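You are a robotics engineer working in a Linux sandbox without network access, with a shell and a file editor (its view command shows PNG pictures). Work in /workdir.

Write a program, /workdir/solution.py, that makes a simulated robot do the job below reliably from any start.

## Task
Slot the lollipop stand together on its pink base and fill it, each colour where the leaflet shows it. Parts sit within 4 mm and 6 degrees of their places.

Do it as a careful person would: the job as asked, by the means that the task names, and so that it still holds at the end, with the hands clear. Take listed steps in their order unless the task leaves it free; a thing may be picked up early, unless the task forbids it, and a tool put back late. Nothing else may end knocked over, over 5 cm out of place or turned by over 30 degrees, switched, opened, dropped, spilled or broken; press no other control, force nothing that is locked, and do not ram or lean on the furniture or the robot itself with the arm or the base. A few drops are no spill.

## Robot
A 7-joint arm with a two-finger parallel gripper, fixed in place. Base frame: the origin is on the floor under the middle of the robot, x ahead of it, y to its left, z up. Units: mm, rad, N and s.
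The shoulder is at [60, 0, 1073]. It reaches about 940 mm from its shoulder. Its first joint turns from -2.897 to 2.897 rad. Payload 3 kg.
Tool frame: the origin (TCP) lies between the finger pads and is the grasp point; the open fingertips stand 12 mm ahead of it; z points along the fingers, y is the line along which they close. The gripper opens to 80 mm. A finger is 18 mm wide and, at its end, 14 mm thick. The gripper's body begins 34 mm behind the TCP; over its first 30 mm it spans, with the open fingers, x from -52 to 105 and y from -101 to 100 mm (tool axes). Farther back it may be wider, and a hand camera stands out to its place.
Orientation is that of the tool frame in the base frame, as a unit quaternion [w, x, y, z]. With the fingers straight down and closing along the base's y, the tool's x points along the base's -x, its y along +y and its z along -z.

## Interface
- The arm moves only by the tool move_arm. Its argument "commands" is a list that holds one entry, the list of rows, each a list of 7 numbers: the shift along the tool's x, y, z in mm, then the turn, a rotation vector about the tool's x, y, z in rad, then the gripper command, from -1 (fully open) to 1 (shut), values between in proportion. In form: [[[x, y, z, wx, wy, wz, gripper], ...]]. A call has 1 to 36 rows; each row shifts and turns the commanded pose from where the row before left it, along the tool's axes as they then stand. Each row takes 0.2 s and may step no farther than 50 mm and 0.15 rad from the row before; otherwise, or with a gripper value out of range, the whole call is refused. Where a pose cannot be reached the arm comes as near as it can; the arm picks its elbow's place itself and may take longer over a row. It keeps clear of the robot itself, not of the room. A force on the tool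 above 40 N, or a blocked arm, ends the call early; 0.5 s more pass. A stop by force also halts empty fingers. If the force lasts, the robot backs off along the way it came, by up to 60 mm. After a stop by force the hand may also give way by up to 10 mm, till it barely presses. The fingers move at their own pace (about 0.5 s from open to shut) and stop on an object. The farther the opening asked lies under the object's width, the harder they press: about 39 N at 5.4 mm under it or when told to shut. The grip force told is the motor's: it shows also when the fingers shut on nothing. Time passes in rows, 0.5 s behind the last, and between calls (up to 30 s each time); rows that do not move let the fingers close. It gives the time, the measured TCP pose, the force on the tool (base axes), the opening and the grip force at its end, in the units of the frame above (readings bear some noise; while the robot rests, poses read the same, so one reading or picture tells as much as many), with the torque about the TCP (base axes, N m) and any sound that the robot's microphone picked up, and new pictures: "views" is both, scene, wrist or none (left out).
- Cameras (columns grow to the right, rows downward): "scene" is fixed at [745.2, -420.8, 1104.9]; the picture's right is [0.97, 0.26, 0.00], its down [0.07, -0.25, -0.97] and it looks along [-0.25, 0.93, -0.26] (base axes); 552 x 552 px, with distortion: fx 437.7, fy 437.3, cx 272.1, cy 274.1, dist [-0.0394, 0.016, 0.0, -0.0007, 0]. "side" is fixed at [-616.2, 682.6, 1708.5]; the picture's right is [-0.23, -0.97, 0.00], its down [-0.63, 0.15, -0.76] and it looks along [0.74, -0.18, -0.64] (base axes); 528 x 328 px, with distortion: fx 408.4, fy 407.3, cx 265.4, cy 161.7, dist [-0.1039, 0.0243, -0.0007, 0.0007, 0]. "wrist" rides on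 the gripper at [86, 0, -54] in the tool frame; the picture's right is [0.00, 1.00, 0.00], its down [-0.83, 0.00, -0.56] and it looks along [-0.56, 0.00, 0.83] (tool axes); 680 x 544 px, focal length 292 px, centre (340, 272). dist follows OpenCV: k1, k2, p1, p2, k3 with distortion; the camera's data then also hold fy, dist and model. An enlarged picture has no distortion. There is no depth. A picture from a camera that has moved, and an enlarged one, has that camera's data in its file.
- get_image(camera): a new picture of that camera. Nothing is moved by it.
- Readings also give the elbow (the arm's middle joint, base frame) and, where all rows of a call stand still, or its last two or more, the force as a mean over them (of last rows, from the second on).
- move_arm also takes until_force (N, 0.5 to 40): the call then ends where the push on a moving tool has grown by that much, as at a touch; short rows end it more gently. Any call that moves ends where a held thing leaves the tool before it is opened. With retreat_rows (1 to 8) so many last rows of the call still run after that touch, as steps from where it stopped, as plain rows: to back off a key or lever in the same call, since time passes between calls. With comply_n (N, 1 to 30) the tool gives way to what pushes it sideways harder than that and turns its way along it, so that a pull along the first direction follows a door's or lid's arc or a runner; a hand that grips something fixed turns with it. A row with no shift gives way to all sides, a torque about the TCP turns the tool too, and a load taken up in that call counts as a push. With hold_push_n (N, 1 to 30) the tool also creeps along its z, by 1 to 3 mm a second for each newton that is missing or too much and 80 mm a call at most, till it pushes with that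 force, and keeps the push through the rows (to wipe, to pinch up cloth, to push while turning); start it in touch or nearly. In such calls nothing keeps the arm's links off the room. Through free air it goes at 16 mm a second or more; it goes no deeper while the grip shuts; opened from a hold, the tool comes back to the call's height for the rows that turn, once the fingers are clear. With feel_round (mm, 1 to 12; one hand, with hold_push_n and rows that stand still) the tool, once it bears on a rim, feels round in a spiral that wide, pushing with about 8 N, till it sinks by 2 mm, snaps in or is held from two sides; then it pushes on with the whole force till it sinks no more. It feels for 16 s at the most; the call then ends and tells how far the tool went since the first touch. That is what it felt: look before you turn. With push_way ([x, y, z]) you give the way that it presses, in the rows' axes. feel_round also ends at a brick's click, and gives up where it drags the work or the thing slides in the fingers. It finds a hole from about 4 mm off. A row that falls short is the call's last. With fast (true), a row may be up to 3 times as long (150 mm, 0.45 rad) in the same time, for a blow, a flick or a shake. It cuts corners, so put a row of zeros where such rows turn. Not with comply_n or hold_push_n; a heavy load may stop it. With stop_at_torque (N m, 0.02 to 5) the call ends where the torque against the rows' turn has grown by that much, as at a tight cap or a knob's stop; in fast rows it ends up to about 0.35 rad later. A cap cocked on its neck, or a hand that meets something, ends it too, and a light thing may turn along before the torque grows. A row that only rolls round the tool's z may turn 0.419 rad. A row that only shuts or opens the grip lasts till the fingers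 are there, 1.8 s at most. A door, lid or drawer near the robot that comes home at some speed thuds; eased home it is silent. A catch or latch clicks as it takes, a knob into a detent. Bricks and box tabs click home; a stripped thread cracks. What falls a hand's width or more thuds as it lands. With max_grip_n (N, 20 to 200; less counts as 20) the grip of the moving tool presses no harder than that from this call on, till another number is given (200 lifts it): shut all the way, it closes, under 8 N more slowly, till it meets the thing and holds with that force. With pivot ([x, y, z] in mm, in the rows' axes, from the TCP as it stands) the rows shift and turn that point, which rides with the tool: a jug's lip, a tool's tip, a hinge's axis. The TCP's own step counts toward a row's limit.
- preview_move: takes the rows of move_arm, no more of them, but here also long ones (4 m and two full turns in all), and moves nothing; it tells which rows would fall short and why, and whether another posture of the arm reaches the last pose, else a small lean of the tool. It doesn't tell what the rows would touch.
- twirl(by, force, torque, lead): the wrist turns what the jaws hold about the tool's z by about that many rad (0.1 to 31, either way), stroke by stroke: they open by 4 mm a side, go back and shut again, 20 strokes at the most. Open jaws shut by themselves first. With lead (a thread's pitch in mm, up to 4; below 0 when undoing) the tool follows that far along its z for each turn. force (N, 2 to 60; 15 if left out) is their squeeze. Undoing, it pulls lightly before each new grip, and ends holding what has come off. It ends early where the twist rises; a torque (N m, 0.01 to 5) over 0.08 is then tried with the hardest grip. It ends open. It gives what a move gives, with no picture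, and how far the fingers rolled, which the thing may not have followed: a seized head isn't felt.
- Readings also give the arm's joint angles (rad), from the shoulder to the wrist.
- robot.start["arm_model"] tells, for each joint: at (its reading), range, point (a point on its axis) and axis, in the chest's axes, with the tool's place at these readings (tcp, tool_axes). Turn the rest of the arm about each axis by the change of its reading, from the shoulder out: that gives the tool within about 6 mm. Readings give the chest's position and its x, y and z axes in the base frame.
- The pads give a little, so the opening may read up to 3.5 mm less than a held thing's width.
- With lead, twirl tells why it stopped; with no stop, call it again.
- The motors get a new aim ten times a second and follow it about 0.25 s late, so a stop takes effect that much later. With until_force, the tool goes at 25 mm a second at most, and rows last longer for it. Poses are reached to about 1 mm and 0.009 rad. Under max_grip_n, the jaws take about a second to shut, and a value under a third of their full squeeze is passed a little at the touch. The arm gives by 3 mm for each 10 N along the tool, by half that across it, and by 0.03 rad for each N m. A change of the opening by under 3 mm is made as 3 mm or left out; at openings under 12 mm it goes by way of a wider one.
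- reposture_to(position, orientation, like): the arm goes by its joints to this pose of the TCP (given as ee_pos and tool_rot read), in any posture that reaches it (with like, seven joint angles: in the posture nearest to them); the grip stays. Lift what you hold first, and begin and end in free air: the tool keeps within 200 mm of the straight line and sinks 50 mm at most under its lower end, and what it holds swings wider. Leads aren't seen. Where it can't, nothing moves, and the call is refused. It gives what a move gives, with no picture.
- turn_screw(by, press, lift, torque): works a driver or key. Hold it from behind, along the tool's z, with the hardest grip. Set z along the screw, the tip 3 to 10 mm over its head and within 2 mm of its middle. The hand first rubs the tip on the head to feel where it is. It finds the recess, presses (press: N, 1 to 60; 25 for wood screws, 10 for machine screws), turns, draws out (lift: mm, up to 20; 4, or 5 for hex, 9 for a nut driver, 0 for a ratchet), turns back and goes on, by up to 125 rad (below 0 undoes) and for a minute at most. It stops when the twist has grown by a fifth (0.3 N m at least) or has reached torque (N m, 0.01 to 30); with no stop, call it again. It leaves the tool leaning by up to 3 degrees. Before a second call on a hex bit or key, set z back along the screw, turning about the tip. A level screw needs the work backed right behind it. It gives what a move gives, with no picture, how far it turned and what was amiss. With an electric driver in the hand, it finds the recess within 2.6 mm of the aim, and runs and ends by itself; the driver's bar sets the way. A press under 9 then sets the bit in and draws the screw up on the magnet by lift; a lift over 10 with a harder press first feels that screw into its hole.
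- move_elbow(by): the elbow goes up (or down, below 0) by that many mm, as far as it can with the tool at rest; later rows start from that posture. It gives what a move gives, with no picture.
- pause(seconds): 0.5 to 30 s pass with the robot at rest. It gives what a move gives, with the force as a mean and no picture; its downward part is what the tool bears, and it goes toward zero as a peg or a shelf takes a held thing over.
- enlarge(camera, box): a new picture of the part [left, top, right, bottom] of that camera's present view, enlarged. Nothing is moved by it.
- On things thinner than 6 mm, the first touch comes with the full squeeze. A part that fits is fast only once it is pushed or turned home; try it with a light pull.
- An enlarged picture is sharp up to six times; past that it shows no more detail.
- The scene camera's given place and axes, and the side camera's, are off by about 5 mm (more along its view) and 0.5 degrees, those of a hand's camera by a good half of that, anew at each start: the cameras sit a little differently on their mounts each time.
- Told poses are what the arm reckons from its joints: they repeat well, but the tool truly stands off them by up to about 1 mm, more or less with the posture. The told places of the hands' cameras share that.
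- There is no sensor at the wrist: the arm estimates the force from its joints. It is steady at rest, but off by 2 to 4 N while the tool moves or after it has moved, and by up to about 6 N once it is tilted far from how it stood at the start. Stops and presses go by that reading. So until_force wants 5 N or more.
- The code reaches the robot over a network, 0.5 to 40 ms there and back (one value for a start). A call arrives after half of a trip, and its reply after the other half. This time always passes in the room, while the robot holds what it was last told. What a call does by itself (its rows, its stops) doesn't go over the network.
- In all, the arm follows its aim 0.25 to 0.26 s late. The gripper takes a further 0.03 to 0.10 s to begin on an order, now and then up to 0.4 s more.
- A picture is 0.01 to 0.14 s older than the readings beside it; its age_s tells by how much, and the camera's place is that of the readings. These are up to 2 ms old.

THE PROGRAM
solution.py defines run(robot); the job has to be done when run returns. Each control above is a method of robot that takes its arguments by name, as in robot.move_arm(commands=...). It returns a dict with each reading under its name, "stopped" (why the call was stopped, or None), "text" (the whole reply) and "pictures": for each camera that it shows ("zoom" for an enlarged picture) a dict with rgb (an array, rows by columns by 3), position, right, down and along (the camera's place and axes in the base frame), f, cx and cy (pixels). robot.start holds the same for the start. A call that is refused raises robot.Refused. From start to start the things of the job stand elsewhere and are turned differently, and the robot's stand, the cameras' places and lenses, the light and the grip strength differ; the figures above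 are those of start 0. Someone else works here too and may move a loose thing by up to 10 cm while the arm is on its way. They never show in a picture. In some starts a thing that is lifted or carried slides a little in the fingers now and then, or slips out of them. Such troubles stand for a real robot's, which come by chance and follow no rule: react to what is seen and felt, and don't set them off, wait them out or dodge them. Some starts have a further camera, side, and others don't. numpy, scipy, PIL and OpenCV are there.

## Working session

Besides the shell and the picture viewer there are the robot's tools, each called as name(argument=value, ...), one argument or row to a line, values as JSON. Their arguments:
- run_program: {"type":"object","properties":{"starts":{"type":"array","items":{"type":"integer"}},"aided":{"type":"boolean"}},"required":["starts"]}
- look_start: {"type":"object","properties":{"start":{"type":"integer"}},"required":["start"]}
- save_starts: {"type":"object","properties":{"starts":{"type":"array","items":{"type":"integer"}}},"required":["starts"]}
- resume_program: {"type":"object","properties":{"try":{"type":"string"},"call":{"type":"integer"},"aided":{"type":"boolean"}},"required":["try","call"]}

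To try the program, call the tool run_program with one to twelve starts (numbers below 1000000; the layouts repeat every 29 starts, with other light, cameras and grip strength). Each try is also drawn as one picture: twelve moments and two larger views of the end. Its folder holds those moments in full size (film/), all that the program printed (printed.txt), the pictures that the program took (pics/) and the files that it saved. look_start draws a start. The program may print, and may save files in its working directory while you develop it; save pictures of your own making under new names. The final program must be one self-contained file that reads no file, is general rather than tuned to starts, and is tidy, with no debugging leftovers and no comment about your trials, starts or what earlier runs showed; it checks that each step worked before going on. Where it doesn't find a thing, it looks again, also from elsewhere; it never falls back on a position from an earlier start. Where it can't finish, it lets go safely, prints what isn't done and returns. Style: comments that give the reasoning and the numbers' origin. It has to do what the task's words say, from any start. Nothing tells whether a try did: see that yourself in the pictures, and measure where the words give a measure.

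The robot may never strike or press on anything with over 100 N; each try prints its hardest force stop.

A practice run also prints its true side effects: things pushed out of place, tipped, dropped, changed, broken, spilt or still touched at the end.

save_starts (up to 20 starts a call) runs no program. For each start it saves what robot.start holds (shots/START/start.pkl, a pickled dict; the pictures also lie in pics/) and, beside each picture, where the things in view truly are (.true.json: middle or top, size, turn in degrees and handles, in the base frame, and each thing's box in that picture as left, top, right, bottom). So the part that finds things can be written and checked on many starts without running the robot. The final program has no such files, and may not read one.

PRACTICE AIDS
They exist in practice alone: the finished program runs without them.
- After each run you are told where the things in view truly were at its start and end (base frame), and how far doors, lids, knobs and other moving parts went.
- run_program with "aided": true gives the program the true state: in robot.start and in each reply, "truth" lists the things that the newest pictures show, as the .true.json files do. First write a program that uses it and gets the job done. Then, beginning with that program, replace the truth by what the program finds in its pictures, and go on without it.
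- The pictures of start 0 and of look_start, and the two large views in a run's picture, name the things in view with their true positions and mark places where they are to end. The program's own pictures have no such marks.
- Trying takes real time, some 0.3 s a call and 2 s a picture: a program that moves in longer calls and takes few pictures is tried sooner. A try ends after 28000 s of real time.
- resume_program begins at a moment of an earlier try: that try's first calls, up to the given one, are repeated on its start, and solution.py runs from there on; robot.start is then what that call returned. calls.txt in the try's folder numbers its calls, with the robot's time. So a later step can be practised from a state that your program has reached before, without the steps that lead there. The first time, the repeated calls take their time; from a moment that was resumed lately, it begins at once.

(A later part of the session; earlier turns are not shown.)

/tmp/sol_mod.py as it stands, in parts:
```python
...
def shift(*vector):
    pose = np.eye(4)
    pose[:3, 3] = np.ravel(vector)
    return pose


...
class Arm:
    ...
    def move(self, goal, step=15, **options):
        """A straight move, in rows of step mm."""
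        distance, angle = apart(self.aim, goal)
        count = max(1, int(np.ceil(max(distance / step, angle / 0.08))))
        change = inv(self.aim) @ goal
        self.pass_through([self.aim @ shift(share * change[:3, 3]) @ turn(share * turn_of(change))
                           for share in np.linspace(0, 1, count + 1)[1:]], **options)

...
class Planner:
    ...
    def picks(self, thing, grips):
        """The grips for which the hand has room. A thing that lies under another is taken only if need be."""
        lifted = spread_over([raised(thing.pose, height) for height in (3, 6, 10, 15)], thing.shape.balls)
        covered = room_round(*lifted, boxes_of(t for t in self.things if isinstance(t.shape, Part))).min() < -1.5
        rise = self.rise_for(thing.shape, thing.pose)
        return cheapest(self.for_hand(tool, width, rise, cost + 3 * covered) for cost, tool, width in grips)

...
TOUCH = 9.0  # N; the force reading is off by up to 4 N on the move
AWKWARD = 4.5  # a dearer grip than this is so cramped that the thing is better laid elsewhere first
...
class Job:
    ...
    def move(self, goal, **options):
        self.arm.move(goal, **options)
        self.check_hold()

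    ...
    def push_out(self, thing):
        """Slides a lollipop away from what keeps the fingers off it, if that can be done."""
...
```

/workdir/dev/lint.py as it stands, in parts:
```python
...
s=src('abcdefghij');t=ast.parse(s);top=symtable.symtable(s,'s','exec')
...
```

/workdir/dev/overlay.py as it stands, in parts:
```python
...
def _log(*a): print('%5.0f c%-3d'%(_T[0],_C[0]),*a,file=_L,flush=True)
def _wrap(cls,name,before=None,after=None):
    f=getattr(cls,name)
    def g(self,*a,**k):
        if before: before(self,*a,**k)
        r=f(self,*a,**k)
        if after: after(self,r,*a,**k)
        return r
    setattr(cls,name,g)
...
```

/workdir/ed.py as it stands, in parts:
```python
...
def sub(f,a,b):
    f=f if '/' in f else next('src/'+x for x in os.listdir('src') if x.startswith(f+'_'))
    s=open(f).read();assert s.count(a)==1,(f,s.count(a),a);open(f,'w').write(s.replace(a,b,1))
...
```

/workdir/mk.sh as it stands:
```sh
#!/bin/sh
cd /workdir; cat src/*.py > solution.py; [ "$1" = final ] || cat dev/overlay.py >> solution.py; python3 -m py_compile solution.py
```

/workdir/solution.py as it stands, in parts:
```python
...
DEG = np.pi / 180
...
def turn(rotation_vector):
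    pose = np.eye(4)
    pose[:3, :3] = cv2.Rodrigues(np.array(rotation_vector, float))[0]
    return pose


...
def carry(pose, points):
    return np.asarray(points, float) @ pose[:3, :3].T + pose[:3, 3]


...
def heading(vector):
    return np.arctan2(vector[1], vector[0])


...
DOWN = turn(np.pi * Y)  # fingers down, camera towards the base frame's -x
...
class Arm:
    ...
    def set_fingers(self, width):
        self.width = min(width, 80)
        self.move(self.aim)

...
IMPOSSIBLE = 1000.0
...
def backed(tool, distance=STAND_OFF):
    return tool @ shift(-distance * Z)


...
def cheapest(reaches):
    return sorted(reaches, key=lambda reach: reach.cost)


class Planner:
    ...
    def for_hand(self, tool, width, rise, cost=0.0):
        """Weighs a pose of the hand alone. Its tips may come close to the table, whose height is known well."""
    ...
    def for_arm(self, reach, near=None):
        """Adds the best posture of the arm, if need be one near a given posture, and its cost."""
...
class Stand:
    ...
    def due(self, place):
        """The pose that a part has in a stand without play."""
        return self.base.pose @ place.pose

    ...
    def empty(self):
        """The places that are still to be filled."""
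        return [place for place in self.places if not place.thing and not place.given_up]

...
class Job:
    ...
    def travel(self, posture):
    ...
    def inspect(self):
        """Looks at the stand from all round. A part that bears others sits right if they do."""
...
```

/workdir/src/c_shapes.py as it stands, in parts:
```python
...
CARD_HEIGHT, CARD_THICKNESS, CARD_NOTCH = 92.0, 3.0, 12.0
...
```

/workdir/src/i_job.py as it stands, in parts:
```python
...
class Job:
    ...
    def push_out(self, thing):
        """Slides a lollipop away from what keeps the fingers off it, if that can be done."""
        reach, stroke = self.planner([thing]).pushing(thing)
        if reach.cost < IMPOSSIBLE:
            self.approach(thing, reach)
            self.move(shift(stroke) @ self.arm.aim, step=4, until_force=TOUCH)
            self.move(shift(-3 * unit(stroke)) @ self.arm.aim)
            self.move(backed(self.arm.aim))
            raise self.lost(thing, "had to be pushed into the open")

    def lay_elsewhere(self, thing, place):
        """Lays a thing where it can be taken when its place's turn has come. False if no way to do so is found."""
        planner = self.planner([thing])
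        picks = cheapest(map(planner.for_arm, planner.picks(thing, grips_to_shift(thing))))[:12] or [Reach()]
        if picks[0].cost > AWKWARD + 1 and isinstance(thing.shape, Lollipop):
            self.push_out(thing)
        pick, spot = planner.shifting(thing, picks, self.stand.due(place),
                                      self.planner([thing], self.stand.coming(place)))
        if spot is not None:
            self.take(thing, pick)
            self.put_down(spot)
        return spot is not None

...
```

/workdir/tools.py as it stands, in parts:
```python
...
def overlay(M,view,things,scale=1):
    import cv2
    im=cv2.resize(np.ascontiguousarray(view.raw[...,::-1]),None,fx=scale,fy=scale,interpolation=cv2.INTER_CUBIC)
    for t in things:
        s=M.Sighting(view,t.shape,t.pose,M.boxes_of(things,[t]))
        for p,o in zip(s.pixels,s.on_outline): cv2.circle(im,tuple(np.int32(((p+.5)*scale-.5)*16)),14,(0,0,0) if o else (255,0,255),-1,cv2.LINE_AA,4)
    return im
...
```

```bash
cd /workdir && cat src/h_stand.py src/f_arm.py && sed -n 252,275p src/i_job.py && cat dev/overlay.py && cat ed.py summ.sh
```

```text
# ---------------------------------------------------------------------------------------------------------------------
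# The stand. Its frame is the base's: seen from the front, x runs to the right and y to the back.
# ---------------------------------------------------------------------------------------------------------------------

SLOT_FLOOR = BASE_HEIGHT - SLOT_DEPTH
FULCRUM = shift((HOLE_DEPTH / 2 - STICK_END) * Z)  # the point of its stick about which a lollipop tips in its hole


class Place:
    """Where a part belongs, the places that bear it, and the thing that sits there."""

    def __init__(self, name, shape, pose, bearers):
        self.name, self.shape, self.pose, self.bearers, self.thing = name, shape, pose, bearers, None
        self.searches_left, self.nudges_left = 2, 4  # for finding its thing, and for setting it straight
        self.put_off_at = None  # how many places were empty when this one was last put off
        self.given_up = False


class Stand:
    def __init__(self, base, rows):
        """places are in the order of the leaflet's steps."""
        self.base, self.rest = base, base.pose
        sides = [Place(name + " side", SIDE, shift(x, 0, SLOT_FLOOR) @ turn(np.pi / 2 * Z), [])
                 for name, x in (("left", -SLOT_X), ("right", SLOT_X))]
        rails = [Place(name + " rail", RAIL, shift(0, y, SLOT_FLOOR + height - RAIL_NOTCH), sides)
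                 for name, (y, height) in zip(("back", "front"), SEATS)]
        self.card = Place("header card", CARD, shift(0, FORK_X, SLOT_FLOOR + FORK_FLOOR - CARD_NOTCH), sides)
        holes = [Place(f"{colour} lollipop in the {rail.name}", LOLLIPOPS[colour],
                       rail.pose @ shift(x, 0, RAIL_HEIGHT - HOLE_DEPTH + STICK_END), [rail])
                 for rail, row in zip(rails, rows)  # the far end of a row first, so that the hand need not reach over
                 for x, colour in sorted(zip(HOLE_XS, row), key=lambda hole: -norm(carry(base.pose, hole[0] * X)))]
        self.places = [*sides, *rails[::-1], self.card, *holes]  # the low rail first: it spaces the sides

    @property
    def things(self):
        return [self.base] + [place.thing for place in self.places if place.thing]

    def due(self, place):
        """The pose that a part has in a stand without play."""
        return self.base.pose @ place.pose

    def opening(self, place):
        """The pose in which a part meets its bearers as they stand: a side can lean by 4 degrees in its slot."""
        due = self.due(place)
        foot = carry(due, place.shape.feet.mean(0) + RAIL_NOTCH * Z)
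        offsets = [carry(bearer.thing.pose @ inv(self.due(bearer)), foot) - foot for bearer in place.bearers]
        return shift(np.mean(offsets, 0) * [1, 1, 0]) @ due if offsets else due

    def empty(self):
        """The places that are still to be filled."""
        return [place for place in self.places if not place.thing and not place.given_up]

    def put_off(self, place, why):
        """Lets the other holes go first, and gives this one up once that fills none. A panel or rail cannot wait."""
        if not isinstance(place.shape, Lollipop):
            raise Stuck(why)
        left = len(self.empty())
        place.given_up, place.put_off_at = left in (1, place.put_off_at), left
        print("Not finished:" if place.given_up else "Left for later:", why)
        self.places.remove(place)
        self.places.append(place)

    def coming(self, place):
        """Stand-ins for the parts that will have been added by the time this place is filled."""
        return [Thing(other.shape, self.due(other)) for other in self.empty()[:self.empty().index(place)]]

    def lean(self, place):
        """How far a lollipop's ball stands to the right of its hole and behind it."""
        return (place.thing.pose - self.opening(place))[:3, 3] @ self.base.pose[:3, :2]

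    def leans(self, place):
        """A side no longer rights itself from 2.4 degrees on. A lollipop leans by 5 degrees against the middle of a
        wall of its hole, but can roll on into a corner, and passes 6 degrees once its ball has gone 4 mm that way."""
        if isinstance(place.shape, Lollipop):
            return np.abs(self.lean(place)).min() > 2.5
        return place.shape is SIDE and abs(place.thing.pose[:3, 2] @ self.base.pose[:3, 0]) > 1.2 * DEG

    def to_straighten(self):
        """Sides at once, but lollipops, which keep rolling, only when all else is done."""
        return [place for place in self.places if place.thing and place.nudges_left and self.leans(place)
                and (place.shape is SIDE or not self.empty())]

    def shift_to(self, pose):
        change = pose @ inv(self.base.pose)
        for thing in self.things:
            thing.pose = change @ thing.pose

    def fit(self, views, scene):
        """Brings the poses of base, sides and rails up to date. False if the stand is not seen where it was."""
        self.shift_to(self.rest)
        places = [place for place in self.places if place.thing and place.shape in (SIDE, RAIL)]
        frame = [self.base] + [place.thing for place in places]
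        whole = np.array([1.5, 1.5, 1, 0.003, 0.003, 0.008])

        def arrange(values):
            base = self.rest @ shift((values[:6] * whole)[:3]) @ turn((values[:6] * whole)[3:])
            return [base] + [base @ place.pose @ (shift(0.4 * a, 0.3 * b, 0) @ turn(0.03 * c * X) if place.shape is SIDE
                                                  else shift(1.5 * a, 0.5 * b, 0.4 * c))
                             for place, (a, b, c) in zip(places, values[6:].reshape(-1, 3))]

        fit = Fit([thing.shape for thing in frame], views, arrange, 3 + 3 * len(frame), boxes_of(scene.things, frame))
        if fit.share > 0.5:
            self.shift_to(fit.pose)
            for thing, pose in zip(frame, fit.poses):
                thing.pose = pose
        return fit.share > 0.5

    def find(self, views, scene):
        """Looks for the stand all about the place where it stood."""
        first = self.rest
        tops = scene.plan(views, BASE_HEIGHT).matches(["pink"], rectangle(236, 156), rectangle(276, 196))
        for guess in [first] + [nearest_alike(BASE, raised(top, -BASE_HEIGHT), first) for top in tops[:1]]:
            self.shift_to(guess)
            self.rest = fit_things(self.things, views, (6, 6, 0.3), (0.001, 0.001, 0.05),
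                                   boxes_of(scene.things, self.things)).pose
            if self.fit(views, scene):
                return
        self.rest = first
        self.shift_to(first)

    def sits(self, place, views, scene):
        """Whether a part that was let go has its feet home and leans only by its play. None if it is not seen well."""
        thing, screens = place.thing, boxes_of(scene.things, [place.thing])
        fit = fit_things([thing], views, 2, 0.04, screens)
        if fit.support < 0.7 and isinstance(place.shape, Lollipop):  # it may have tipped against another wall
            tipped = [self.opening(place) @ FULCRUM @ turn(6 * DEG * level(angle * DEG)) @ inv(FULCRUM)
                      for angle in range(0, 360, 45)]
            fit = max(fit, *(fit_things([Thing(place.shape, pose)], views, 2, 0.04, screens) for pose in tipped),
                      key=lambda other: other.seen * other.closeness * (1.3 if other is fit else 1))
        if scene.gone(thing, fit.pose, views) or (fit.samples > 60 and fit.share < 0.35):
            return False
        if not fit.good:
            return None
        goal, thing.pose = nearest_alike(place.shape, self.opening(place), fit.pose), fit.pose
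        off = np.abs(carry(fit.pose, place.shape.feet) - carry(goal, place.shape.feet))
        return bool(np.all(off < np.maximum([4, 4, 0], place.shape.home)) and apart(fit.pose, goal)[1] < 12 * DEG)


# ---------------------------------------------------------------------------------------------------------------------
# Driving the robot
# ---------------------------------------------------------------------------------------------------------------------

class Arm:
    """The robot's controls in terms of poses. Rows add up on the commanded pose, so that is tracked here as aim."""

    def __init__(self, robot):
        self.robot, self.kinematics, self.camera = robot, Kinematics(robot.start), Camera()
        self.aim = np.eye(4)
        self.read(robot.start)
        self.width = self.opening

    def read(self, reading):
        w, x, y, z = reading["tool_rot"]
        self.tool = shift(reading["ee_pos"]) @ turn(Rotation.from_quat([x, y, z, w]).as_rotvec())
        self.posture, self.opening = np.array(reading["joint angles"]), reading["opening"]
        self.stopped = reading["stopped"]
        distance, angle = apart(self.aim, self.tool)
        self.short = bool(self.stopped) or distance > 4 or angle > 0.03
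        if self.short:
            self.aim = self.tool

    def pass_through(self, poses, **options):
        """One row for each pose, and a last one in which the arm comes to rest."""
        grip = float(np.clip(1 - self.width / 40, -1, 1))
        for batch in np.array_split(poses, 1 + (len(poses) - 1) // 35):
            steps = [inv(a) @ b for a, b in zip([self.aim, *batch], [*batch, batch[-1]])]
            rows = [[*step[:3, 3].tolist(), *turn_of(step).tolist(), grip] for step in steps]
            reading = self.robot.move_arm(commands=[rows], **options)
            self.aim = batch[-1]
            self.read(reading)
            if self.short:
                break

    def move(self, goal, step=15, **options):
        """A straight move, in rows of step mm."""
        distance, angle = apart(self.aim, goal)
        count = max(1, int(np.ceil(max(distance / step, angle / 0.08))))
        change = inv(self.aim) @ goal
        self.pass_through([self.aim @ shift(share * change[:3, 3]) @ turn(share * turn_of(change))
                           for share in np.linspace(0, 1, count + 1)[1:]], **options)

    def swing_through(self, postures):
        """Takes the tool along the curve that it makes when all joints turn evenly, at 3/4 of a row's limits."""
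        if np.any(np.greater(apart(self.aim, self.tool), (1.5, 0.014))):  # over the arm's own error: left by a stop
            self.aim = self.tool
        rows = []
        for first, last in zip([self.posture, *postures], postures):
            rough = self.kinematics.forward(np.linspace(first, last, 11))[0]
            pace = np.max([apart(a, b) for a, b in zip(rough, rough[1:])] / np.array([37, 0.11]))
            rows.extend(np.linspace(first, last, 2 + int(10 * pace))[1:])
        self.pass_through(self.kinematics.forward(rows)[0])

    def reposture(self, posture, rise):
        """Rows leave the elbow to the arm, so it may have to be set, that much higher up. If refused, it stays."""
        goal = self.kinematics.forward(posture)[0][0]
        position = goal[:3, 3] + rise * Z
        x, y, z, w = Rotation.from_matrix(goal[:3, :3]).as_quat().tolist()
        if rise:
            self.move(shift(rise * Z) @ self.aim, step=30)
            posture = self.kinematics.bend_to(posture[None], position[None])[0]
        if not self.stopped:
            with contextlib.suppress(self.robot.Refused):
                reading = self.robot.reposture_to(position=position.tolist(), orientation=[w, x, y, z],
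                                                  like=posture.tolist())
                self.aim = shift(rise * Z) @ goal
                self.read(reading)
        if rise and not self.stopped:
            self.move(shift(-rise * Z) @ self.aim, step=30)
            self.short |= apart(self.tool, goal)[0] > 4

    def set_fingers(self, width):
        self.width = min(width, 80)
        self.move(self.aim)

    def picture(self, camera="wrist"):
        return self.robot.get_image(camera=camera)["pictures"][camera]

    def view_of(self, picture):
        return View(picture, self.camera, moved(self.tool, [PALM, *finger_boxes(self.opening)]))

    def look(self):
        return self.view_of(self.picture())

    def look_closely(self, view, points):
        """Views of the points from where the given view was taken, in tiles that are enlarged about threefold."""
        pixels, size = view.project(points), np.array(view.rgb.shape[1::-1])
        left, top = np.clip(pixels.min(0) - [90, 35], 0, size - 60)
        right, bottom = np.clip(pixels.max(0) + [90, 35], 60, size)
        rows = np.linspace(top, bottom, 2 + int((bottom - top) / 230))
        replies = (self.robot.enlarge(camera="wrist", box=[int(left), int(upper), int(right), int(lower)])
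                   for upper, lower in zip(rows, rows[1:]))
        return [self.view_of(reply["pictures"]["zoom"]) for reply in replies]

    def balance_white(self):
        """Sets the camera's gains so that the white shanks of the open fingers come out grey."""
        view = self.look()
        shanks = np.array([[[10, s * (self.opening / 2 + out + back / 3), -back] for back in range(16, 30, 2)]
                           for s in (1, -1) for out in (8, 10, 12)])
        white = np.median(view.sample(view.project(carry(self.tool, shanks))), (0, 1))
        gains = self.camera.gains / white
        self.camera.gains = np.float32(gains / gains.min())


        gripped = inv(self.hold)[:3, 3]
        self.fit_held(self.arm.look(), just_taken=True)
        if norm(carry(self.hold, gripped)) > (4 if thing.shape is CARD else 9):
            self.leave_at(self.origin @ inv(self.hold), pick.gap)
            raise Retry(f"the {thing.shape.name} has slid in the fingers")

    def release(self, gap):
        self.held.pose, self.held = self.arm.tool @ self.hold, None
        self.arm.set_fingers(self.arm.opening + 0.3)  # takes the squeeze off before the pads part from it
        self.arm.set_fingers(gap)
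        self.move(backed(self.arm.aim), step=8)

    def bring_over(self, pose):
        """Carries the held thing to above a pose, and sets the hand anew if it slides. Gives the reach and a view."""
        shape, goals = self.held.shape, alike_poses(self.held.shape, pose)
        for _ in range(4):
            feet = carry(self.hold, shape.feet)
            drop = self.planner().delivery(shape, self.hold, self.pick.width, goals, self.arm.posture)
            if drop.cost >= IMPOSSIBLE:
                break
            self.travel(drop.laden)
            view = self.arm.look()
            self.fit_held(view)
            if norm(carry(self.hold, shape.feet) - feet, axis=1).max() < 8:


# ======== DEV OVERLAY ========
import pickle,time,traceback
np.set_printoptions(precision=1,suppress=True,linewidth=220)
_L=open('log.txt','w');_J=[None];_N=[0];_TR=[[]];_T=[0];_C=[0]
def _log(*a): print('%5.0f c%-3d'%(_T[0],_C[0]),*a,file=_L,flush=True)
def _wrap(cls,name,before=None,after=None):
    f=getattr(cls,name)
    def g(self,*a,**k):
        if before: before(self,*a,**k)
        r=f(self,*a,**k)
        if after: after(self,r,*a,**k)
        return r
    setattr(cls,name,g)
class _Rob:
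    def __init__(s,r): s.r=r;s.start=r.start;s.Refused=r.Refused
    def __getattr__(s,n):
        def g(**k):
            _C[0]+=1
            try: r=getattr(s.r,n)(**k)
            except s.Refused as e: _log('REFUSED',n,e);raise
            _T[0]=r.get('time_s',_T[0])
            if r.get('truth') and r.get('pictures'): _TR[0]=r['truth']
            ex={a:b for a,b in r.items() if a not in('stopped','text','time_s','ee_pos','tool_rot','force','ft_torque','opening','grip_force','joint angles','elbow','chest position','chest axes','pictures','truth','age_s') and 'mean' not in a and 'joints allow' not in a and a not in('taken','stops so far') and not a.startswith('stopped') and 'times; it' not in a}
            if r.get('stopped') or ex: _log('   !',n,(r.get('stopped') or '').replace('the force on the tool changed by as much as was asked','TOUCH').split('; the commanded')[0][:150],ex,r.get('force'),r.get('opening'))
            return r
        return g
_CEN={'base':[0,0,12],'side':[0,0,87.5],'rail':[0,0,11],'card':[0,0,46],'panel holder':[0,0,13],'drilled block':[0,0,14],'leaflet':[0,96,133]}
def _err(t):
    c=carry(t.pose,_CEN.get(t.shape.name,[0,0,-31.8]))
    e=[(c-x['centre'],x['tilt']) for x in _TR[0] if t.shape.name in x['name']]
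    return min(e,key=lambda v:norm(v[0])) if e else ''
def _saw(self,v,pic):
    j=_J[0];_N[0]+=1;v.n=_N[0]
    pickle.dump(dict(pic={k:x for k,x in pic.items() if k!='rgb'},png=cv2.imencode('.png',pic['rgb'])[1],tool=self.tool,opening=self.opening,posture=self.posture,gains=self.camera.gains,offset=self.camera.offset,
      things=[(t.shape.name,t.pose,t is j.held) for t in j.scene.things],h=j.scene.table_height,outline=j.scene.table_outline,truth=_TR[0]),open('v%03d.pkl'%v.n,'wb'))
_wrap(Arm,'view_of',after=_saw)
_wrap(Arm,'read',lambda s,r:setattr(s,'force',np.array(r['force'])))
_ft=fit_things;_Q=[0]
def fit_things(things,views,*a,**k):
    f=_ft(things,views,*a,**k)
    if not _Q[0]: _log('    fit',things[0].shape.name[:6],len(things),'v',[v.n for v in views],'sup %.2f col %.2f n %d'%(f.support,f.colour,f.samples),'d',Thing(things[0].shape,f.pose).middle-things[0].middle,turn_of(f.pose@inv(things[0].pose))/DEG,'err',*_err(Thing(things[0].shape,f.pose)))
    return f
def _q(v):
    def g(*a,**k): _Q[0]=v
    return g
def _fm(s,r,v): _Q[0]=0;_log('found',len(s.things),'missing',s.missing(),'cpu %.0f'%time.process_time())
_wrap(Scene,'find_missing',_q(1),_fm)
_wrap(Job,'survey',after=lambda s,r:_log('gains',s.arm.camera.gains*10,'cam',s.arm.camera.offset[:3,3],'table %.1f'%s.scene.table_height,[p.name[0] for p in s.stand.places[5:]]))
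_wrap(Job,'take',lambda s,t,p:_log('TAKE',t.shape.name,t.pose[:3,3],'cost %.1f gap %d rise %d'%(p.cost,p.gap,p.rise),'z',p.tool[:3,2]*10,'cpu %.0f'%time.process_time()))
_wrap(Job,'seat',lambda s,p:_log('SEAT',p.name))
_wrap(Job,'release',lambda s,*a:_log('RELEASE',s.arm.force))
_wrap(Job,'lay_elsewhere',lambda s,t,*a:_log('LAY',t.shape.name),lambda s,r,*a:_log('laid',r))
_wrap(Job,'straighten_side',lambda s,p:_log('STRAIGHTEN',p.name))
_wrap(Job,'straighten_lollipop',lambda s,p:_log('TOUCHUP',p.name,s.stand.lean(p),_err(p.thing)[1:]),lambda s,r,p:_log('TOUCHED',s.stand.lean(p),_err(p.thing)[1:]))
_wrap(Planner,'pushing',after=lambda s,r,t:_log('PUSH',t.shape.name,t.pose[:3,3],'cost %.1f'%r[0].cost,r[1]))
_wrap(Job,'look_again',lambda s,*a:_log('LOOK AGAIN'))
_wrap(Job,'hover',after=lambda s,g,p,h:_log('  hover',h,*(s.misfit(s.goal_of(p))@s.base.pose[:3,:3]),'F',s.arm.force))
_wrap(Job,'lower',after=lambda s,r,p,*a:_log('  lower',*(s.misfit(s.goal_of(p))@s.base.pose[:3,:3]),'F',s.arm.force@s.base.pose[:3,:3]))
def _sf(s,f,views,sc):
    _log('    stand v',[v.n for v in views],'share %.2f n %d'%(_LF[0].share,_LF[0].samples),'d',(s.base.pose-s.rest)[:3,3]@s.rest[:3,:3],*[f"{p.name[0]}{(p.thing.middle-Thing(p.shape,s.due(p)).middle)@s.rest[:3,:3]}t{(_err(p.thing) or '??')[1]}" for p in s.places[:4] if p.thing])
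_LF=[None];_wrap(Fit,'__init__',after=lambda s,*a:_LF.__setitem__(0,s))
_wrap(Stand,'fit',after=_sf)
_wrap(Arm,'reposture',lambda s,q:np.abs(s.posture-q).max()>.7 and _log('   repost',(s.posture-q)*10,q*10))
_H=[None]
def _fh0(s,v,**k): _Q[0]=1;_H[0]=(s.hold,time.process_time());_FL.clear()
def _fh1(s,r,v,**k):
    _Q[0]=0;f=next((f for f in _FL if f.pose is s.held.pose),_FL[0])
    if not r: _log('    HELD NOT SEEN')
    _log('    held',s.held.shape.name[:6],'v',_N[0],'sup %.2f first %.2f/%d'%(f.support,_FL[0].support,len(_FL)),'slid',(s.hold@inv(_H[0][0]))[:3,3],turn_of(s.hold@inv(_H[0][0]))/DEG,'err',*_err(s.held),'op',s.arm.opening)
_FL=[];_wrap(Fit,'__init__',after=lambda s,*a:_FL.append(s))
_wrap(Job,'fit_held',_fh0,_fh1)
_wrap(Stand,'sits',after=lambda s,r,p,*a:r or _log('  NOT SITTING',p.name))
_wrap(Job,'inspect',lambda s:_log('INSPECT'))
_print=print
def print(*a,**k):
    if 'file' not in k: _Q[0]=0;_log('PRINT',*a)
    _print(*a,**k)
_wrap(Job,'__init__',after=lambda s,*a:_J.__setitem__(0,s))
_run=run
def run(robot):
    try: _run(_Rob(robot))
    except Exception as e: _log(traceback.format_exc());print('CRASH',repr(e)[:200])
    finally:
        _log('END',[(t['name'].split()[0][:3],t['tilt']) for t in _TR[0] if t.get('centre',[0,0,0])[2]>790 and any(k in t['name'] for k in('lolli','rail','side','header'))])
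        print('t',_T[0],'calls',_C[0],'pics',_N[0],'cpu %.0f'%time.process_time())
import os;os.chdir('/workdir')
def sub(f,a,b):
    f=f if '/' in f else next('src/'+x for x in os.listdir('src') if x.startswith(f+'_'))
    s=open(f).read();assert s.count(a)==1,(f,s.count(a),a);open(f,'w').write(s.replace(a,b,1))
def between(f,a,b,new):
    f=f if '/' in f else next('src/'+x for x in os.listdir('src') if x.startswith(f+'_'))
    s=open(f).read();i=s.index(a);k=s.index(b,i) if b else len(s);open(f,'w').write(s[:i]+new+s[k:])
#!/bin/sh
# summary of a run number
for d in /workdir/runs/$1_start*; do echo "== $(basename $d) lays $(grep -c ' LAY ' $d/log.txt) straight $(grep -c STRAIGHTEN $d/log.txt) touch $(grep -c TOUCHUP $d/log.txt) push $(grep -c PUSH $d/log.txt) xl $(grep -E ' hover -?[12]' $d/log.txt | wc -l) surveys $(grep -c ' found ' $d/log.txt) $(grep ' END' $d/log.txt | sed "s/.*END//;s/[(',]//g;s/)/,/g")"; done
```

```bash
cd /workdir && python3 - <<'E'
from ed import *
sub('h',"""        self.searches_left, self.nudges_left = 2, 4  # for finding its thing, and for setting it straight
""","""        self.searches_left, self.pushes_left, self.nudges_left = 2, 4, 4  # to find its thing, free it, set it straight
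""")
sub('i',"""        if picks[0].cost > AWKWARD + 1 and isinstance(thing.shape, Lollipop):
            self.push_out(thing)
""","""        if picks[0].cost > AWKWARD + 1 and isinstance(thing.shape, Lollipop) and place.pushes_left:
            place.pushes_left -= 1
            self.push_out(thing)
""")
sub('i','''"""Slides a lollipop away from what keeps the fingers off it, if that can be done."""''','''"""Slides or rolls a lollipop away from what keeps the fingers off it, if that can be done."""''')
sub('i',"self.move(shift(stroke) @ self.arm.aim, step=4, until_force=TOUCH)","self.move(shift(stroke) @ self.arm.aim, step=2.5, until_force=TOUCH)")
sub('dev/overlay.py',"_wrap(Arm,'reposture',lambda s,q:np.abs(s.posture-q).max()>.7 and _log('   repost',(s.posture-q)*10,q*10))","_wrap(Arm,'reposture',lambda s,q,r:(r or np.abs(s.posture-q).max()>.7) and _log('   repost rise',r,(s.posture-q)*10,q*10),lambda s,_,q,r:r and _log('   reposted',s.short,(s.posture-q)*10))\n_wrap(Job,'straighten_frame',lambda s,p:_log('FRAME',p.name))")
E
./mk.sh; python3 dev/lint.py; ls runs | tail -5; ls runs/053*4024* 2>/dev/null | head; ls -d runs/*4024* runs/*4014*
```

```text
unused {'rim'}
unknown attr set()
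long [] lines 2131
054_start4028
054_start4029
054_start4030
055_start4024
056_start4024
runs/053_start4014
runs/054_start4024
runs/055_start4024
runs/056_start4024
```

run_program(
  starts=[4014,4018,4024],
  aided=true,
)

```text
start 4014: the program ran to its end; ended at 916 s after 631 calls; force stops 0; side effects: none; picture: runs/057_start4014/film.png
truly, at the start (base frame, mm): stand base middle [561.0, 348.0, 752.0], turned -44.0 degrees; stepped side middle [346.0, 618.0, 833.0], turned -18.0 degrees; stepped side middle [435.0, 635.0, 833.0], turned 162.0 degrees; drilled rail middle [302.0, 446.0, 751.0], turned -64.0 degrees; drilled rail middle [593.0, 69.0, 751.0], turned 137.0 degrees; header card middle [370.0, 564.0, 792.0], turned -18.0 degrees; red lollipop middle [730.0, 229.0, 748.0], turned -152.0 degrees; yellow lollipop middle [850.0, -6.0, 748.0], turned -69.0 degrees; green lollipop middle [612.0, 150.0, 748.0], turned 12.0 degrees; green lollipop middle [807.0, 239.0, 748.0], turned 40.0 degrees; red lollipop middle [517.0, 194.0, 748.0], turned 64.0 degrees; yellow lollipop middle [900.0, 134.0, 748.0], turned -64.0 degrees
truly, at the end (base frame, mm): stand base middle [561.0, 348.0, 752.0], turned -44.0 degrees; stepped side middle [495.0, 412.0, 837.0], turned 46.0 degrees; stepped side middle [628.0, 284.0, 837.0], turned 46.0 degrees; drilled rail middle [533.0, 318.0, 796.0], turned 136.0 degrees; drilled rail middle [566.0, 353.0, 841.0], turned -44.0 degrees; header card middle [595.0, 383.0, 934.0], turned -44.0 degrees; red lollipop middle [569.0, 355.0, 881.0], turned 120.0 degrees; yellow lollipop middle [609.0, 316.0, 881.0], turned 144.0 degrees; green lollipop middle [575.0, 282.0, 836.0], turned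 -134.0 degrees; green lollipop middle [528.0, 394.0, 881.0], turned 156.0 degrees; red lollipop middle [495.0, 358.0, 836.0], turned 90.0 degrees; yellow lollipop middle [536.0, 320.0, 836.0], turned 150.0 degrees; drilled block middle [702.0, 137.0, 754.0], turned -43.0 degrees
Trying again: the card has slid in the fingers
Trying again: the green lollipop is not where it was
Trying again: the green lollipop had to be pushed into the open
t 916.0 calls 631 pics 187 cpu 93

start 4018: the program ran to its end; ended at 759 s after 546 calls; force stops 0; side effects: none; picture: runs/057_start4018/film.png
truly, at the start (base frame, mm): stand base middle [436.0, 566.0, 752.0], turned 44.0 degrees; stepped side middle [204.0, 715.0, 833.0], turned -11.0 degrees; stepped side middle [291.0, 743.0, 833.0], turned 169.0 degrees; drilled rail middle [86.0, 620.0, 751.0], turned -49.0 degrees; drilled rail middle [306.0, 355.0, 751.0], turned -44.0 degrees; header card middle [234.0, 664.0, 792.0], turned -11.0 degrees; red lollipop middle [540.0, 401.0, 748.0], turned -58.0 degrees; yellow lollipop middle [650.0, 184.0, 748.0], turned 145.0 degrees; green lollipop middle [445.0, 283.0, 748.0], turned -137.0 degrees; green lollipop middle [435.0, 220.0, 748.0], turned -122.0 degrees; red lollipop middle [551.0, 142.0, 748.0], turned 174.0 degrees; yellow lollipop middle [719.0, 190.0, 748.0], turned 90.0 degrees; panel holder middle [243.0, 707.0, 753.0], turned -11.0 degrees
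truly, at the end (base frame, mm): stand base middle [436.0, 566.0, 752.0], turned 44.0 degrees; stepped side middle [369.0, 503.0, 837.0], turned 134.0 degrees; stepped side middle [502.0, 630.0, 837.0], turned 134.0 degrees; drilled rail middle [431.0, 571.0, 841.0], turned -136.0 degrees; drilled rail middle [464.0, 537.0, 796.0], turned -136.0 degrees; header card middle [402.0, 601.0, 934.0], turned -136.0 degrees; red lollipop middle [429.0, 574.0, 881.0], turned -109.0 degrees; yellow lollipop middle [470.0, 613.0, 881.0], turned -51.0 degrees; green lollipop middle [389.0, 536.0, 881.0], turned -160.0 degrees; green lollipop middle [503.0, 578.0, 836.0], turned -165.0 degrees; red lollipop middle [421.0, 500.0, 836.0], turned -154.0 degrees; yellow lollipop middle [463.0, 540.0, 836.0], turned -153.0 degrees; drilled block middle [573.0, 290.0, 754.0], turned -45.0 degrees; leaflet middle [810.0, 383.0, 873.0], turned -46.0 degrees
Trying again: the red lollipop had to be pushed into the open
Trying again: the red lollipop is not where it was
t 759.4 calls 546 pics 175 cpu 85

start 4024: the program ran to its end; ended at 887 s after 600 calls; force stops 0; side effects: none; picture: runs/057_start4024/film.png
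truly, at the start (base frame, mm): stand base middle [471.0, 387.0, 752.0], turned -43.0 degrees; stepped side middle [292.0, 638.0, 833.0], turned -49.0 degrees; stepped side middle [378.0, 607.0, 833.0], turned 131.0 degrees; drilled rail middle [176.0, 516.0, 751.0], turned 119.0 degrees; drilled rail middle [339.0, 276.0, 751.0], turned 147.0 degrees; header card middle [286.0, 579.0, 792.0], turned -49.0 degrees; red lollipop middle [735.0, 87.0, 748.0], turned -30.0 degrees; yellow lollipop middle [611.0, 52.0, 748.0], turned 91.0 degrees; green lollipop middle [478.0, 163.0, 748.0], turned -28.0 degrees; green lollipop middle [701.0, 129.0, 748.0], turned -33.0 degrees; red lollipop middle [740.0, 193.0, 749.0], turned 135.0 degrees; yellow lollipop middle [663.0, 286.0, 748.0], turned -122.0 degrees; panel holder middle [319.0, 608.0, 753.0], turned -49.0 degrees; drilled block middle [608.0, 184.0, 754.0], turned -45.0 degrees
truly, at the end (base frame, mm): stand base middle [471.0, 387.0, 752.0], turned -43.0 degrees; stepped side middle [538.0, 325.0, 837.0], turned 47.0 degrees; stepped side middle [403.0, 450.0, 837.0], turned 47.0 degrees; drilled rail middle [475.0, 392.0, 841.0], turned -42.0 degrees; drilled rail middle [442.0, 356.0, 796.0], turned -43.0 degrees; header card middle [504.0, 422.0, 934.0], turned 137.0 degrees; red lollipop middle [477.0, 394.0, 881.0], turned 142.0 degrees; yellow lollipop middle [444.0, 359.0, 836.0], turned 120.0 degrees; green lollipop middle [437.0, 431.0, 881.0], turned 127.0 degrees; green lollipop middle [485.0, 321.0, 836.0], turned -179.0 degrees; red lollipop middle [402.0, 397.0, 836.0], turned 104.0 degrees; yellow lollipop middle [519.0, 356.0, 881.0], turned -151.0 degrees; drilled block middle [608.0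, 184.0, 754.0], turned -45.0 degrees; leaflet middle [852.0, 386.0, 873.0], turned -54.0 degrees
Trying again: the green lollipop had to be pushed into the open
Trying again: the side has slid in the fingers
Trying again: the yellow lollipop is not where it was
t 887.1 calls 600 pics 178 cpu 97
```

```bash
cd /workdir && ./summ.sh 057; for s in 4014 4018 4024; do echo == $s; grep -A12 -E ' PUSH' runs/057_start$s/log.txt | cut -c1-220; grep -E 'repost' runs/057_start$s/log.txt | cut -c1-200; done
```

```text
== 057_start4014 lays 4 straight 0 touch 3 push 1 xl 0 surveys 4  [ste 0, ste 0, dri 0, dri 0, hea 0, red 5, yel 5, gre 5, gre 5, red 4, yel 5,]
== 057_start4018 lays 4 straight 1 touch 0 push 1 xl 0 surveys 3  [ste 0, ste 0, dri 0, dri 0, hea 0, red 5, yel 5, gre 5, gre 5, red 5, yel 5,]
== 057_start4024 lays 3 straight 0 touch 3 push 1 xl 0 surveys 4  [ste 0, ste 0, dri 0, dri 0, hea 0, red 5, yel 5, gre 5, gre 5, red 5, yel 5,]
== 4014
  580 c401 PUSH green lollipop [614.4 117.3 753.3] cost 3.9 [-14.2 -32.    0. ]
  600 c408     fit green  1 v [120] sup 0.84 col 0.97 n 64 d [ 0.8 -0.3  0.7] [0.1 0.3 0.3] err [ 0.5 -2.2  0.3] 81
  600 c408     fit green  1 v [120] sup 0.80 col 0.97 n 64 d [-0.1  0.   0.6] [0.2 0.5 0. ] err [ 0.5 -2.2  0.2] 81
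  602 c410     fit green  1 v [121] sup 0.68 col 0.93 n 62 d [0.1 0.6 0.6] [-0.  -0.1 -0.3] err [ 0.6 -1.6  0.8] 81
  602 c410     fit green  1 v [121] sup 0.68 col 0.95 n 62 d [-0.1 -0.1  1.1] [ 0.2  0.4 -0.1] err [ 0.5 -1.7  0.7] 81
  602 c410     fit green  1 v [121] sup 0.66 col 0.93 n 62 d [0.2 0.7 0.7] [-0.  -0.1 -0.2] err [ 0.6 -1.5  0.9] 81
  602 c410     fit green  1 v [121] sup 0.68 col 0.97 n 62 d [-0.2 -0.1  1.1] [ 0.2  0.4 -0.2] err [ 0.5 -1.7  0.7] 81
  610 c414 PRINT Trying again: the green lollipop had to be pushed into the open
  610 c414 LOOK AGAIN
  628 c426     stand v [122, 123, 124] share 0.96 n 3215 d [-0.3  0.9 -0.3] l[ 0.1 -0.  -0. ]t0 r[-0. -0.  0.]t0 f[-0.3  0.3 -0. ]t0 b[0.3 0.5 0.1]t0
  628 c426     fit leafle 1 v [122, 123, 124] sup 0.94 col 1.00 n 203 d [ 0.6 -1.1  0.3] [0.4 0.2 0.4] err
  628 c426     fit panel  1 v [122, 123, 124] sup 0.93 col 1.00 n 119 d [ 1.5 -1.   3.1] [ 1.8 -0.7 -0.5] err
  628 c426     fit red lo 1 v [122, 123, 124] sup 0.90 col 0.98 n 214 d [-0.1  0.5 -0.4] [ 0.  -0.  -0.2] err [ 0.6 -1.6  0.6] 81
== 4018
   95 c50  PUSH red lollipop [513.7 384.1 754.5] cost 3.5 [-19.8  28.9  -0. ]
  106 c55      fit red lo 1 v [17] sup 0.84 col 0.96 n 56 d [ 0.5 -1.  -0.1] [ 0.2 -0.2  0.2] err [ 0.1 -0.2  1.5] 81
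  106 c55      fit red lo 1 v [17] sup 0.83 col 0.96 n 56 d [0.  0.1 0.2] [ 0.2 -0.3  0. ] err [ 0.1 -0.1  1.4] 81
  109 c57      fit red lo 1 v [18] sup 0.79 col 0.93 n 47 d [ 0.1 -0.4  0.4] [-0.1  0.1  0.3] err [ 0.3 -0.5  1.8] 81
  109 c57      fit red lo 1 v [18] sup 0.80 col 0.94 n 47 d [0.  0.  0.6] [ 0.1 -0.2 -0. ] err [ 0.2 -0.5  1.8] 81
  116 c61  PRINT Trying again: the red lollipop had to be pushed into the open
  116 c61  LOOK AGAIN
  139 c75      stand v [19, 20, 21] share 0.95 n 883 d [-0.1  0.1 -0. ]
  139 c75      fit leafle 1 v [19, 20, 21] sup 0.81 col 1.00 n 357 d [0.3 0.2 0.1] [-0.1 -0.   0.1] err [-0.7  0.2  0.4] 0
  139 c75      fit panel  1 v [19, 20, 21] sup 0.81 col 0.82 n 445 d [-0.  0.  1.] [ 1.1  0.1 -0.1] err
  139 c75      fit drille 1 v [19, 20, 21] sup 0.86 col 0.98 n 458 d [ 0.3 -0.2 -1.2] [ 0.2  0.  -0. ] err [-0.3  0.7 -1.2] 0
  139 c75      fit card 1 v [19, 20, 21] sup 0.97 col 0.91 n 335 d [ 0.4 -0.6  0.4] [-0.2 -0.1 -0.1] err [0.6 0.3 1.3] 0
  139 c75      fit side 1 v [19, 20, 21] sup 0.86 col 0.74 n 326 d [ 0.3 -0.3  0.5] [-0.2 -0.1 -0.1] err [-0.4  0.6  1.6] 0
== 4024
   33 c28  PUSH green lollipop [678.6 105.8 754.3] cost 4.0 [ 25.7 -23.8   0. ]
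   73 c33      fit green  1 v [11] sup 0.83 col 0.85 n 52 d [-0.4  1.2  0.6] [ 0.1 -0.1  0.6] err [-1.3  0.9  1.9] 81
   73 c33      fit green  1 v [11] sup 0.83 col 0.85 n 52 d [ 0.1 -0.   0.5] [ 0.2 -0.2  0.1] err [-1.2  0.9  1.8] 81
   75 c35      fit green  1 v [12] sup 0.86 col 0.76 n 34 d [-0.6  0.4  0.4] [ 0.7 -0.6  1.3] err [-1.6  1.1  2. ] 81
   75 c35      fit green  1 v [12] sup 0.84 col 0.91 n 29 d [ 0.7 -0.7  0.1] [-0.  -0.  -1.5] err [-1.2  0.6  1.4] 81
   83 c39  PRINT Trying again: the green lollipop had to be pushed into the open
   83 c39  LOOK AGAIN
   99 c50      stand v [13, 14, 15] share 0.98 n 711 d [-0.   0.9 -0.4]
   99 c50      fit leafle 1 v [13, 14, 15] sup 1.00 col 1.00 n 241 d [ 1.2 -0.4 -0.1] [0.4 0.  0.3] err
   99 c50      fit panel  1 v [13, 14, 15] sup 0.81 col 0.84 n 109 d [ 0.1  1.5 -0.4] [ 0.2  0.1 -0.1] err
   99 c50      fit drille 1 v [13, 14, 15] sup 0.99 col 0.98 n 557 d [ 0.3  0.5 -1.2] [-0.1  0.  -0.2] err [-0.1  0.6 -1. ] 0
   99 c50      fit card 1 v [13, 14, 15] sup 0.00 col 0.00 n 12 d [0. 0. 0.] [ 0.  0. -0.] err [-0.2 -0.6  1.3] 0
   99 c50      fit side 1 v [13, 14, 15] sup 0.89 col 0.93 n 41 d [ 0.8 -0.2 -0.9] [-0.4  0.3  0.6] err [0.8 0.3 0.3] 0
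```

```bash
cd /workdir && cat > dev/t_rack.py <<'E'


def _rack(self, sign):
    card = self.stand.due(self.stand.card)
    out = card[:3, 0] * sign
    corner, planner = carry(card, CARD_HEIGHT * Z) + 108 * out, self.planner()
    reaches = []
    for angle, roll, lean in itertools.product((0, 180), range(-45, 46, 15), range(0, 46, 15)):
        face = shift(corner + 25 * out) @ turn(heading(out) * Z) @ turn(lean * DEG * Y) @ turn(roll * DEG * X)
        tool = face @ shift(9 * X) @ turn(angle * DEG * Z) @ DOWN
        reaches.append(planner.for_arm(planner.for_hand(tool, 0, 0, (roll / 30) ** 2 + (lean / 30) ** 2), self.arm.posture))
    reach = cheapest(reaches)[0]
    _log('RACK', sign, reach.cost)
    if reach.cost < IMPOSSIBLE:
        self.arm.set_fingers(0)
        self.travel(reach.empty)
        for tool in (reach.tool, shift(-38 * out) @ reach.tool, reach.tool):
            self.move(tool, step=2.5, until_force=TOUCH)
        self.move(backed(reach.tool))
        self.inspect()
_RK=[1,-1]
_step=Job.step
def _st(self):
    if self.stand and not self.held and not self.trouble and _RK and self.stand.card.thing and len(self.stand.empty())<=(5 if len(_RK)==2 else 0):
        return _rack(self,_RK.pop())
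    _step(self)
Job.step=_st
E
./mk.sh; cat dev/t_rack.py >> solution.py; grep -n "CARD\b" src/c_shapes.py | head; grep -n -B1 -A8 "^CARD = " src/c_shapes.py
```

```text
146:CARD = Part("card", "blue", [box(-108, 108, -1.5, 1.5, 0, CARD_HEIGHT)],
156:KIT = {LEAFLET: 1, SIDE: 2, RAIL: 2, CARD: 1, **dict.fromkeys(LOLLIPOPS.values(), 2)}
145-    feet=[-SLOT_X * X, SLOT_X * X], snags=[LIP_HEIGHT + RAIL_NOTCH, RAIL_NOTCH], play=1, sag=5)
146:CARD = Part("card", "blue", [box(-108, 108, -1.5, 1.5, 0, CARD_HEIGHT)],
147-            prism(notched(CARD_HEIGHT, 3.7, CARD_NOTCH, 4), CARD_THICKNESS), 0.65,
148-            feet=[-SLOT_X * X, SLOT_X * X], snags=[SIDE_HEIGHT - FORK_FLOOR + CARD_NOTCH, CARD_NOTCH],
149-            play=1, sag=15)
150-HOLDER = Shape("panel holder", "wood", [box(-115, 115, -62, 62, 0, HOLDER_HEIGHT)],
151-               slab(230, 124, HOLDER_HEIGHT), 0.9)
152-BLOCK = Shape("drilled block", "wood", [box(-90, 90, -55, 55, 0, 28)], slab(180, 110, 28))
153-LEAFLET = Shape("leaflet", "white", moved(SHEET, [box(-210, 210, 0, 4, 0, 297)]),
154-                (slab(420, 1, 297).reshape(-1, 3) @ SHEET[:3, :3].T).reshape(-1, 12) + np.pad(SHEET[:3, 3], (0, 9)))
```

run_program(
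  starts=[4024,4005],
  aided=true,
)

```text
start 4024: the program ran to its end; ended at 1723 s after 1014 calls; force stops 0; side effects: lolly red on the floor; picture: runs/058_start4024/film.png
truly, at the start (base frame, mm): stand base middle [471.0, 387.0, 752.0], turned -43.0 degrees; stepped side middle [292.0, 638.0, 833.0], turned -49.0 degrees; stepped side middle [378.0, 607.0, 833.0], turned 131.0 degrees; drilled rail middle [176.0, 516.0, 751.0], turned 119.0 degrees; drilled rail middle [339.0, 276.0, 751.0], turned 147.0 degrees; header card middle [286.0, 579.0, 792.0], turned -49.0 degrees; red lollipop middle [735.0, 87.0, 748.0], turned -30.0 degrees; yellow lollipop middle [611.0, 52.0, 748.0], turned 91.0 degrees; green lollipop middle [478.0, 163.0, 748.0], turned -28.0 degrees; green lollipop middle [701.0, 129.0, 748.0], turned -33.0 degrees; red lollipop middle [740.0, 193.0, 749.0], turned 135.0 degrees; yellow lollipop middle [663.0, 286.0, 748.0], turned -122.0 degrees; panel holder middle [319.0, 608.0, 753.0], turned -49.0 degrees; drilled block middle [608.0, 184.0, 754.0], turned -45.0 degrees
truly, at the end (base frame, mm): stand base middle [471.0, 387.0, 752.0], turned -43.0 degrees; stepped side middle [404.0, 450.0, 837.0], turned 47.0 degrees; stepped side middle [539.0, 325.0, 837.0], turned 47.0 degrees; drilled rail middle [476.0, 392.0, 841.0], turned 137.0 degrees; drilled rail middle [442.0, 356.0, 796.0], turned 137.0 degrees; header card middle [504.0, 422.0, 934.0], turned 137.0 degrees; red lollipop middle [477.0, 394.0, 881.0], turned 131.0 degrees; yellow lollipop middle [445.0, 358.0, 836.0], turned 119.0 degrees; green lollipop middle [436.0, 433.0, 881.0], turned 129.0 degrees; green lollipop middle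 [485.0, 321.0, 836.0], turned 100.0 degrees; red lollipop middle [591.0, -71.0, 9.0], turned -47.0 degrees; yellow lollipop middle [519.0, 356.0, 881.0], turned 135.0 degrees; drilled block middle [607.0, 184.0, 754.0], turned -45.0 degrees; leaflet middle [852.0, 386.0, 873.0], turned -54.0 degrees
Trying again: the green lollipop had to be pushed into the open
Trying again: the green lollipop had to be pushed into the open
Trying again: the red lollipop is not where it was
Trying again: something is in the way to the green lollipop
Trying again: the green lollipop had to be pushed into the open
Trying again: the side has slid in the fingers
Trying again: the red lollipop has slipped out
Trying again: no red lollipop is to be seen
Trying again: no red lollipop is to be seen
Not finished: the red lollipop cannot be found
The red lollipop in the front rail is not in place.
t 1722.8 calls 1014 pics 262 cpu 238

start 4005: the program ran to its end; ended at 959 s after 654 calls; force stops 0; side effects: none; picture: runs/058_start4005/film.png
truly, at the start (base frame, mm): stand base middle [578.0, 456.0, 752.0], turned -44.0 degrees; stepped side middle [333.0, 643.0, 833.0], turned -13.0 degrees; stepped side middle [421.0, 668.0, 833.0], turned 167.0 degrees; drilled rail middle [221.0, 539.0, 751.0], turned 130.0 degrees; drilled rail middle [502.0, 335.0, 751.0], turned -41.0 degrees; header card middle [362.0, 591.0, 792.0], turned -13.0 degrees; red lollipop middle [671.0, 142.0, 748.0], turned 43.0 degrees; yellow lollipop middle [485.0, 247.0, 749.0], turned 17.0 degrees; green lollipop middle [867.0, 148.0, 748.0], turned 134.0 degrees; green lollipop middle [847.0, 233.0, 748.0], turned 173.0 degrees; red lollipop middle [588.0, 157.0, 748.0],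 turned 41.0 degrees; yellow lollipop middle [729.0, 370.0, 748.0], turned -74.0 degrees
truly, at the end (base frame, mm): stand base middle [578.0, 456.0, 752.0], turned -44.0 degrees; stepped side middle [512.0, 520.0, 837.0], turned 46.0 degrees; stepped side middle [645.0, 393.0, 837.0], turned 46.0 degrees; drilled rail middle [583.0, 461.0, 841.0], turned 136.0 degrees; drilled rail middle [550.0, 427.0, 796.0], turned 136.0 degrees; header card middle [612.0, 491.0, 934.0], turned 136.0 degrees; red lollipop middle [513.0, 467.0, 836.0], turned 93.0 degrees; yellow lollipop middle [625.0, 425.0, 881.0], turned -94.0 degrees; green lollipop middle [593.0, 390.0, 836.0], turned 165.0 degrees; green lollipop middle [545.0, 502.0, 881.0], turned 135.0 degrees; red lollipop middle [585.0, 463.0, 881.0], turned 104.0 degrees; yellow lollipop middle [553.0, 429.0, 836.0], turned 107.0 degrees; drilled block middle [714.0, 219.0, 754.0], turned -45.0 degrees
Trying again: the yellow lollipop is not where it was
t 959.5 calls 654 pics 186 cpu 94
```

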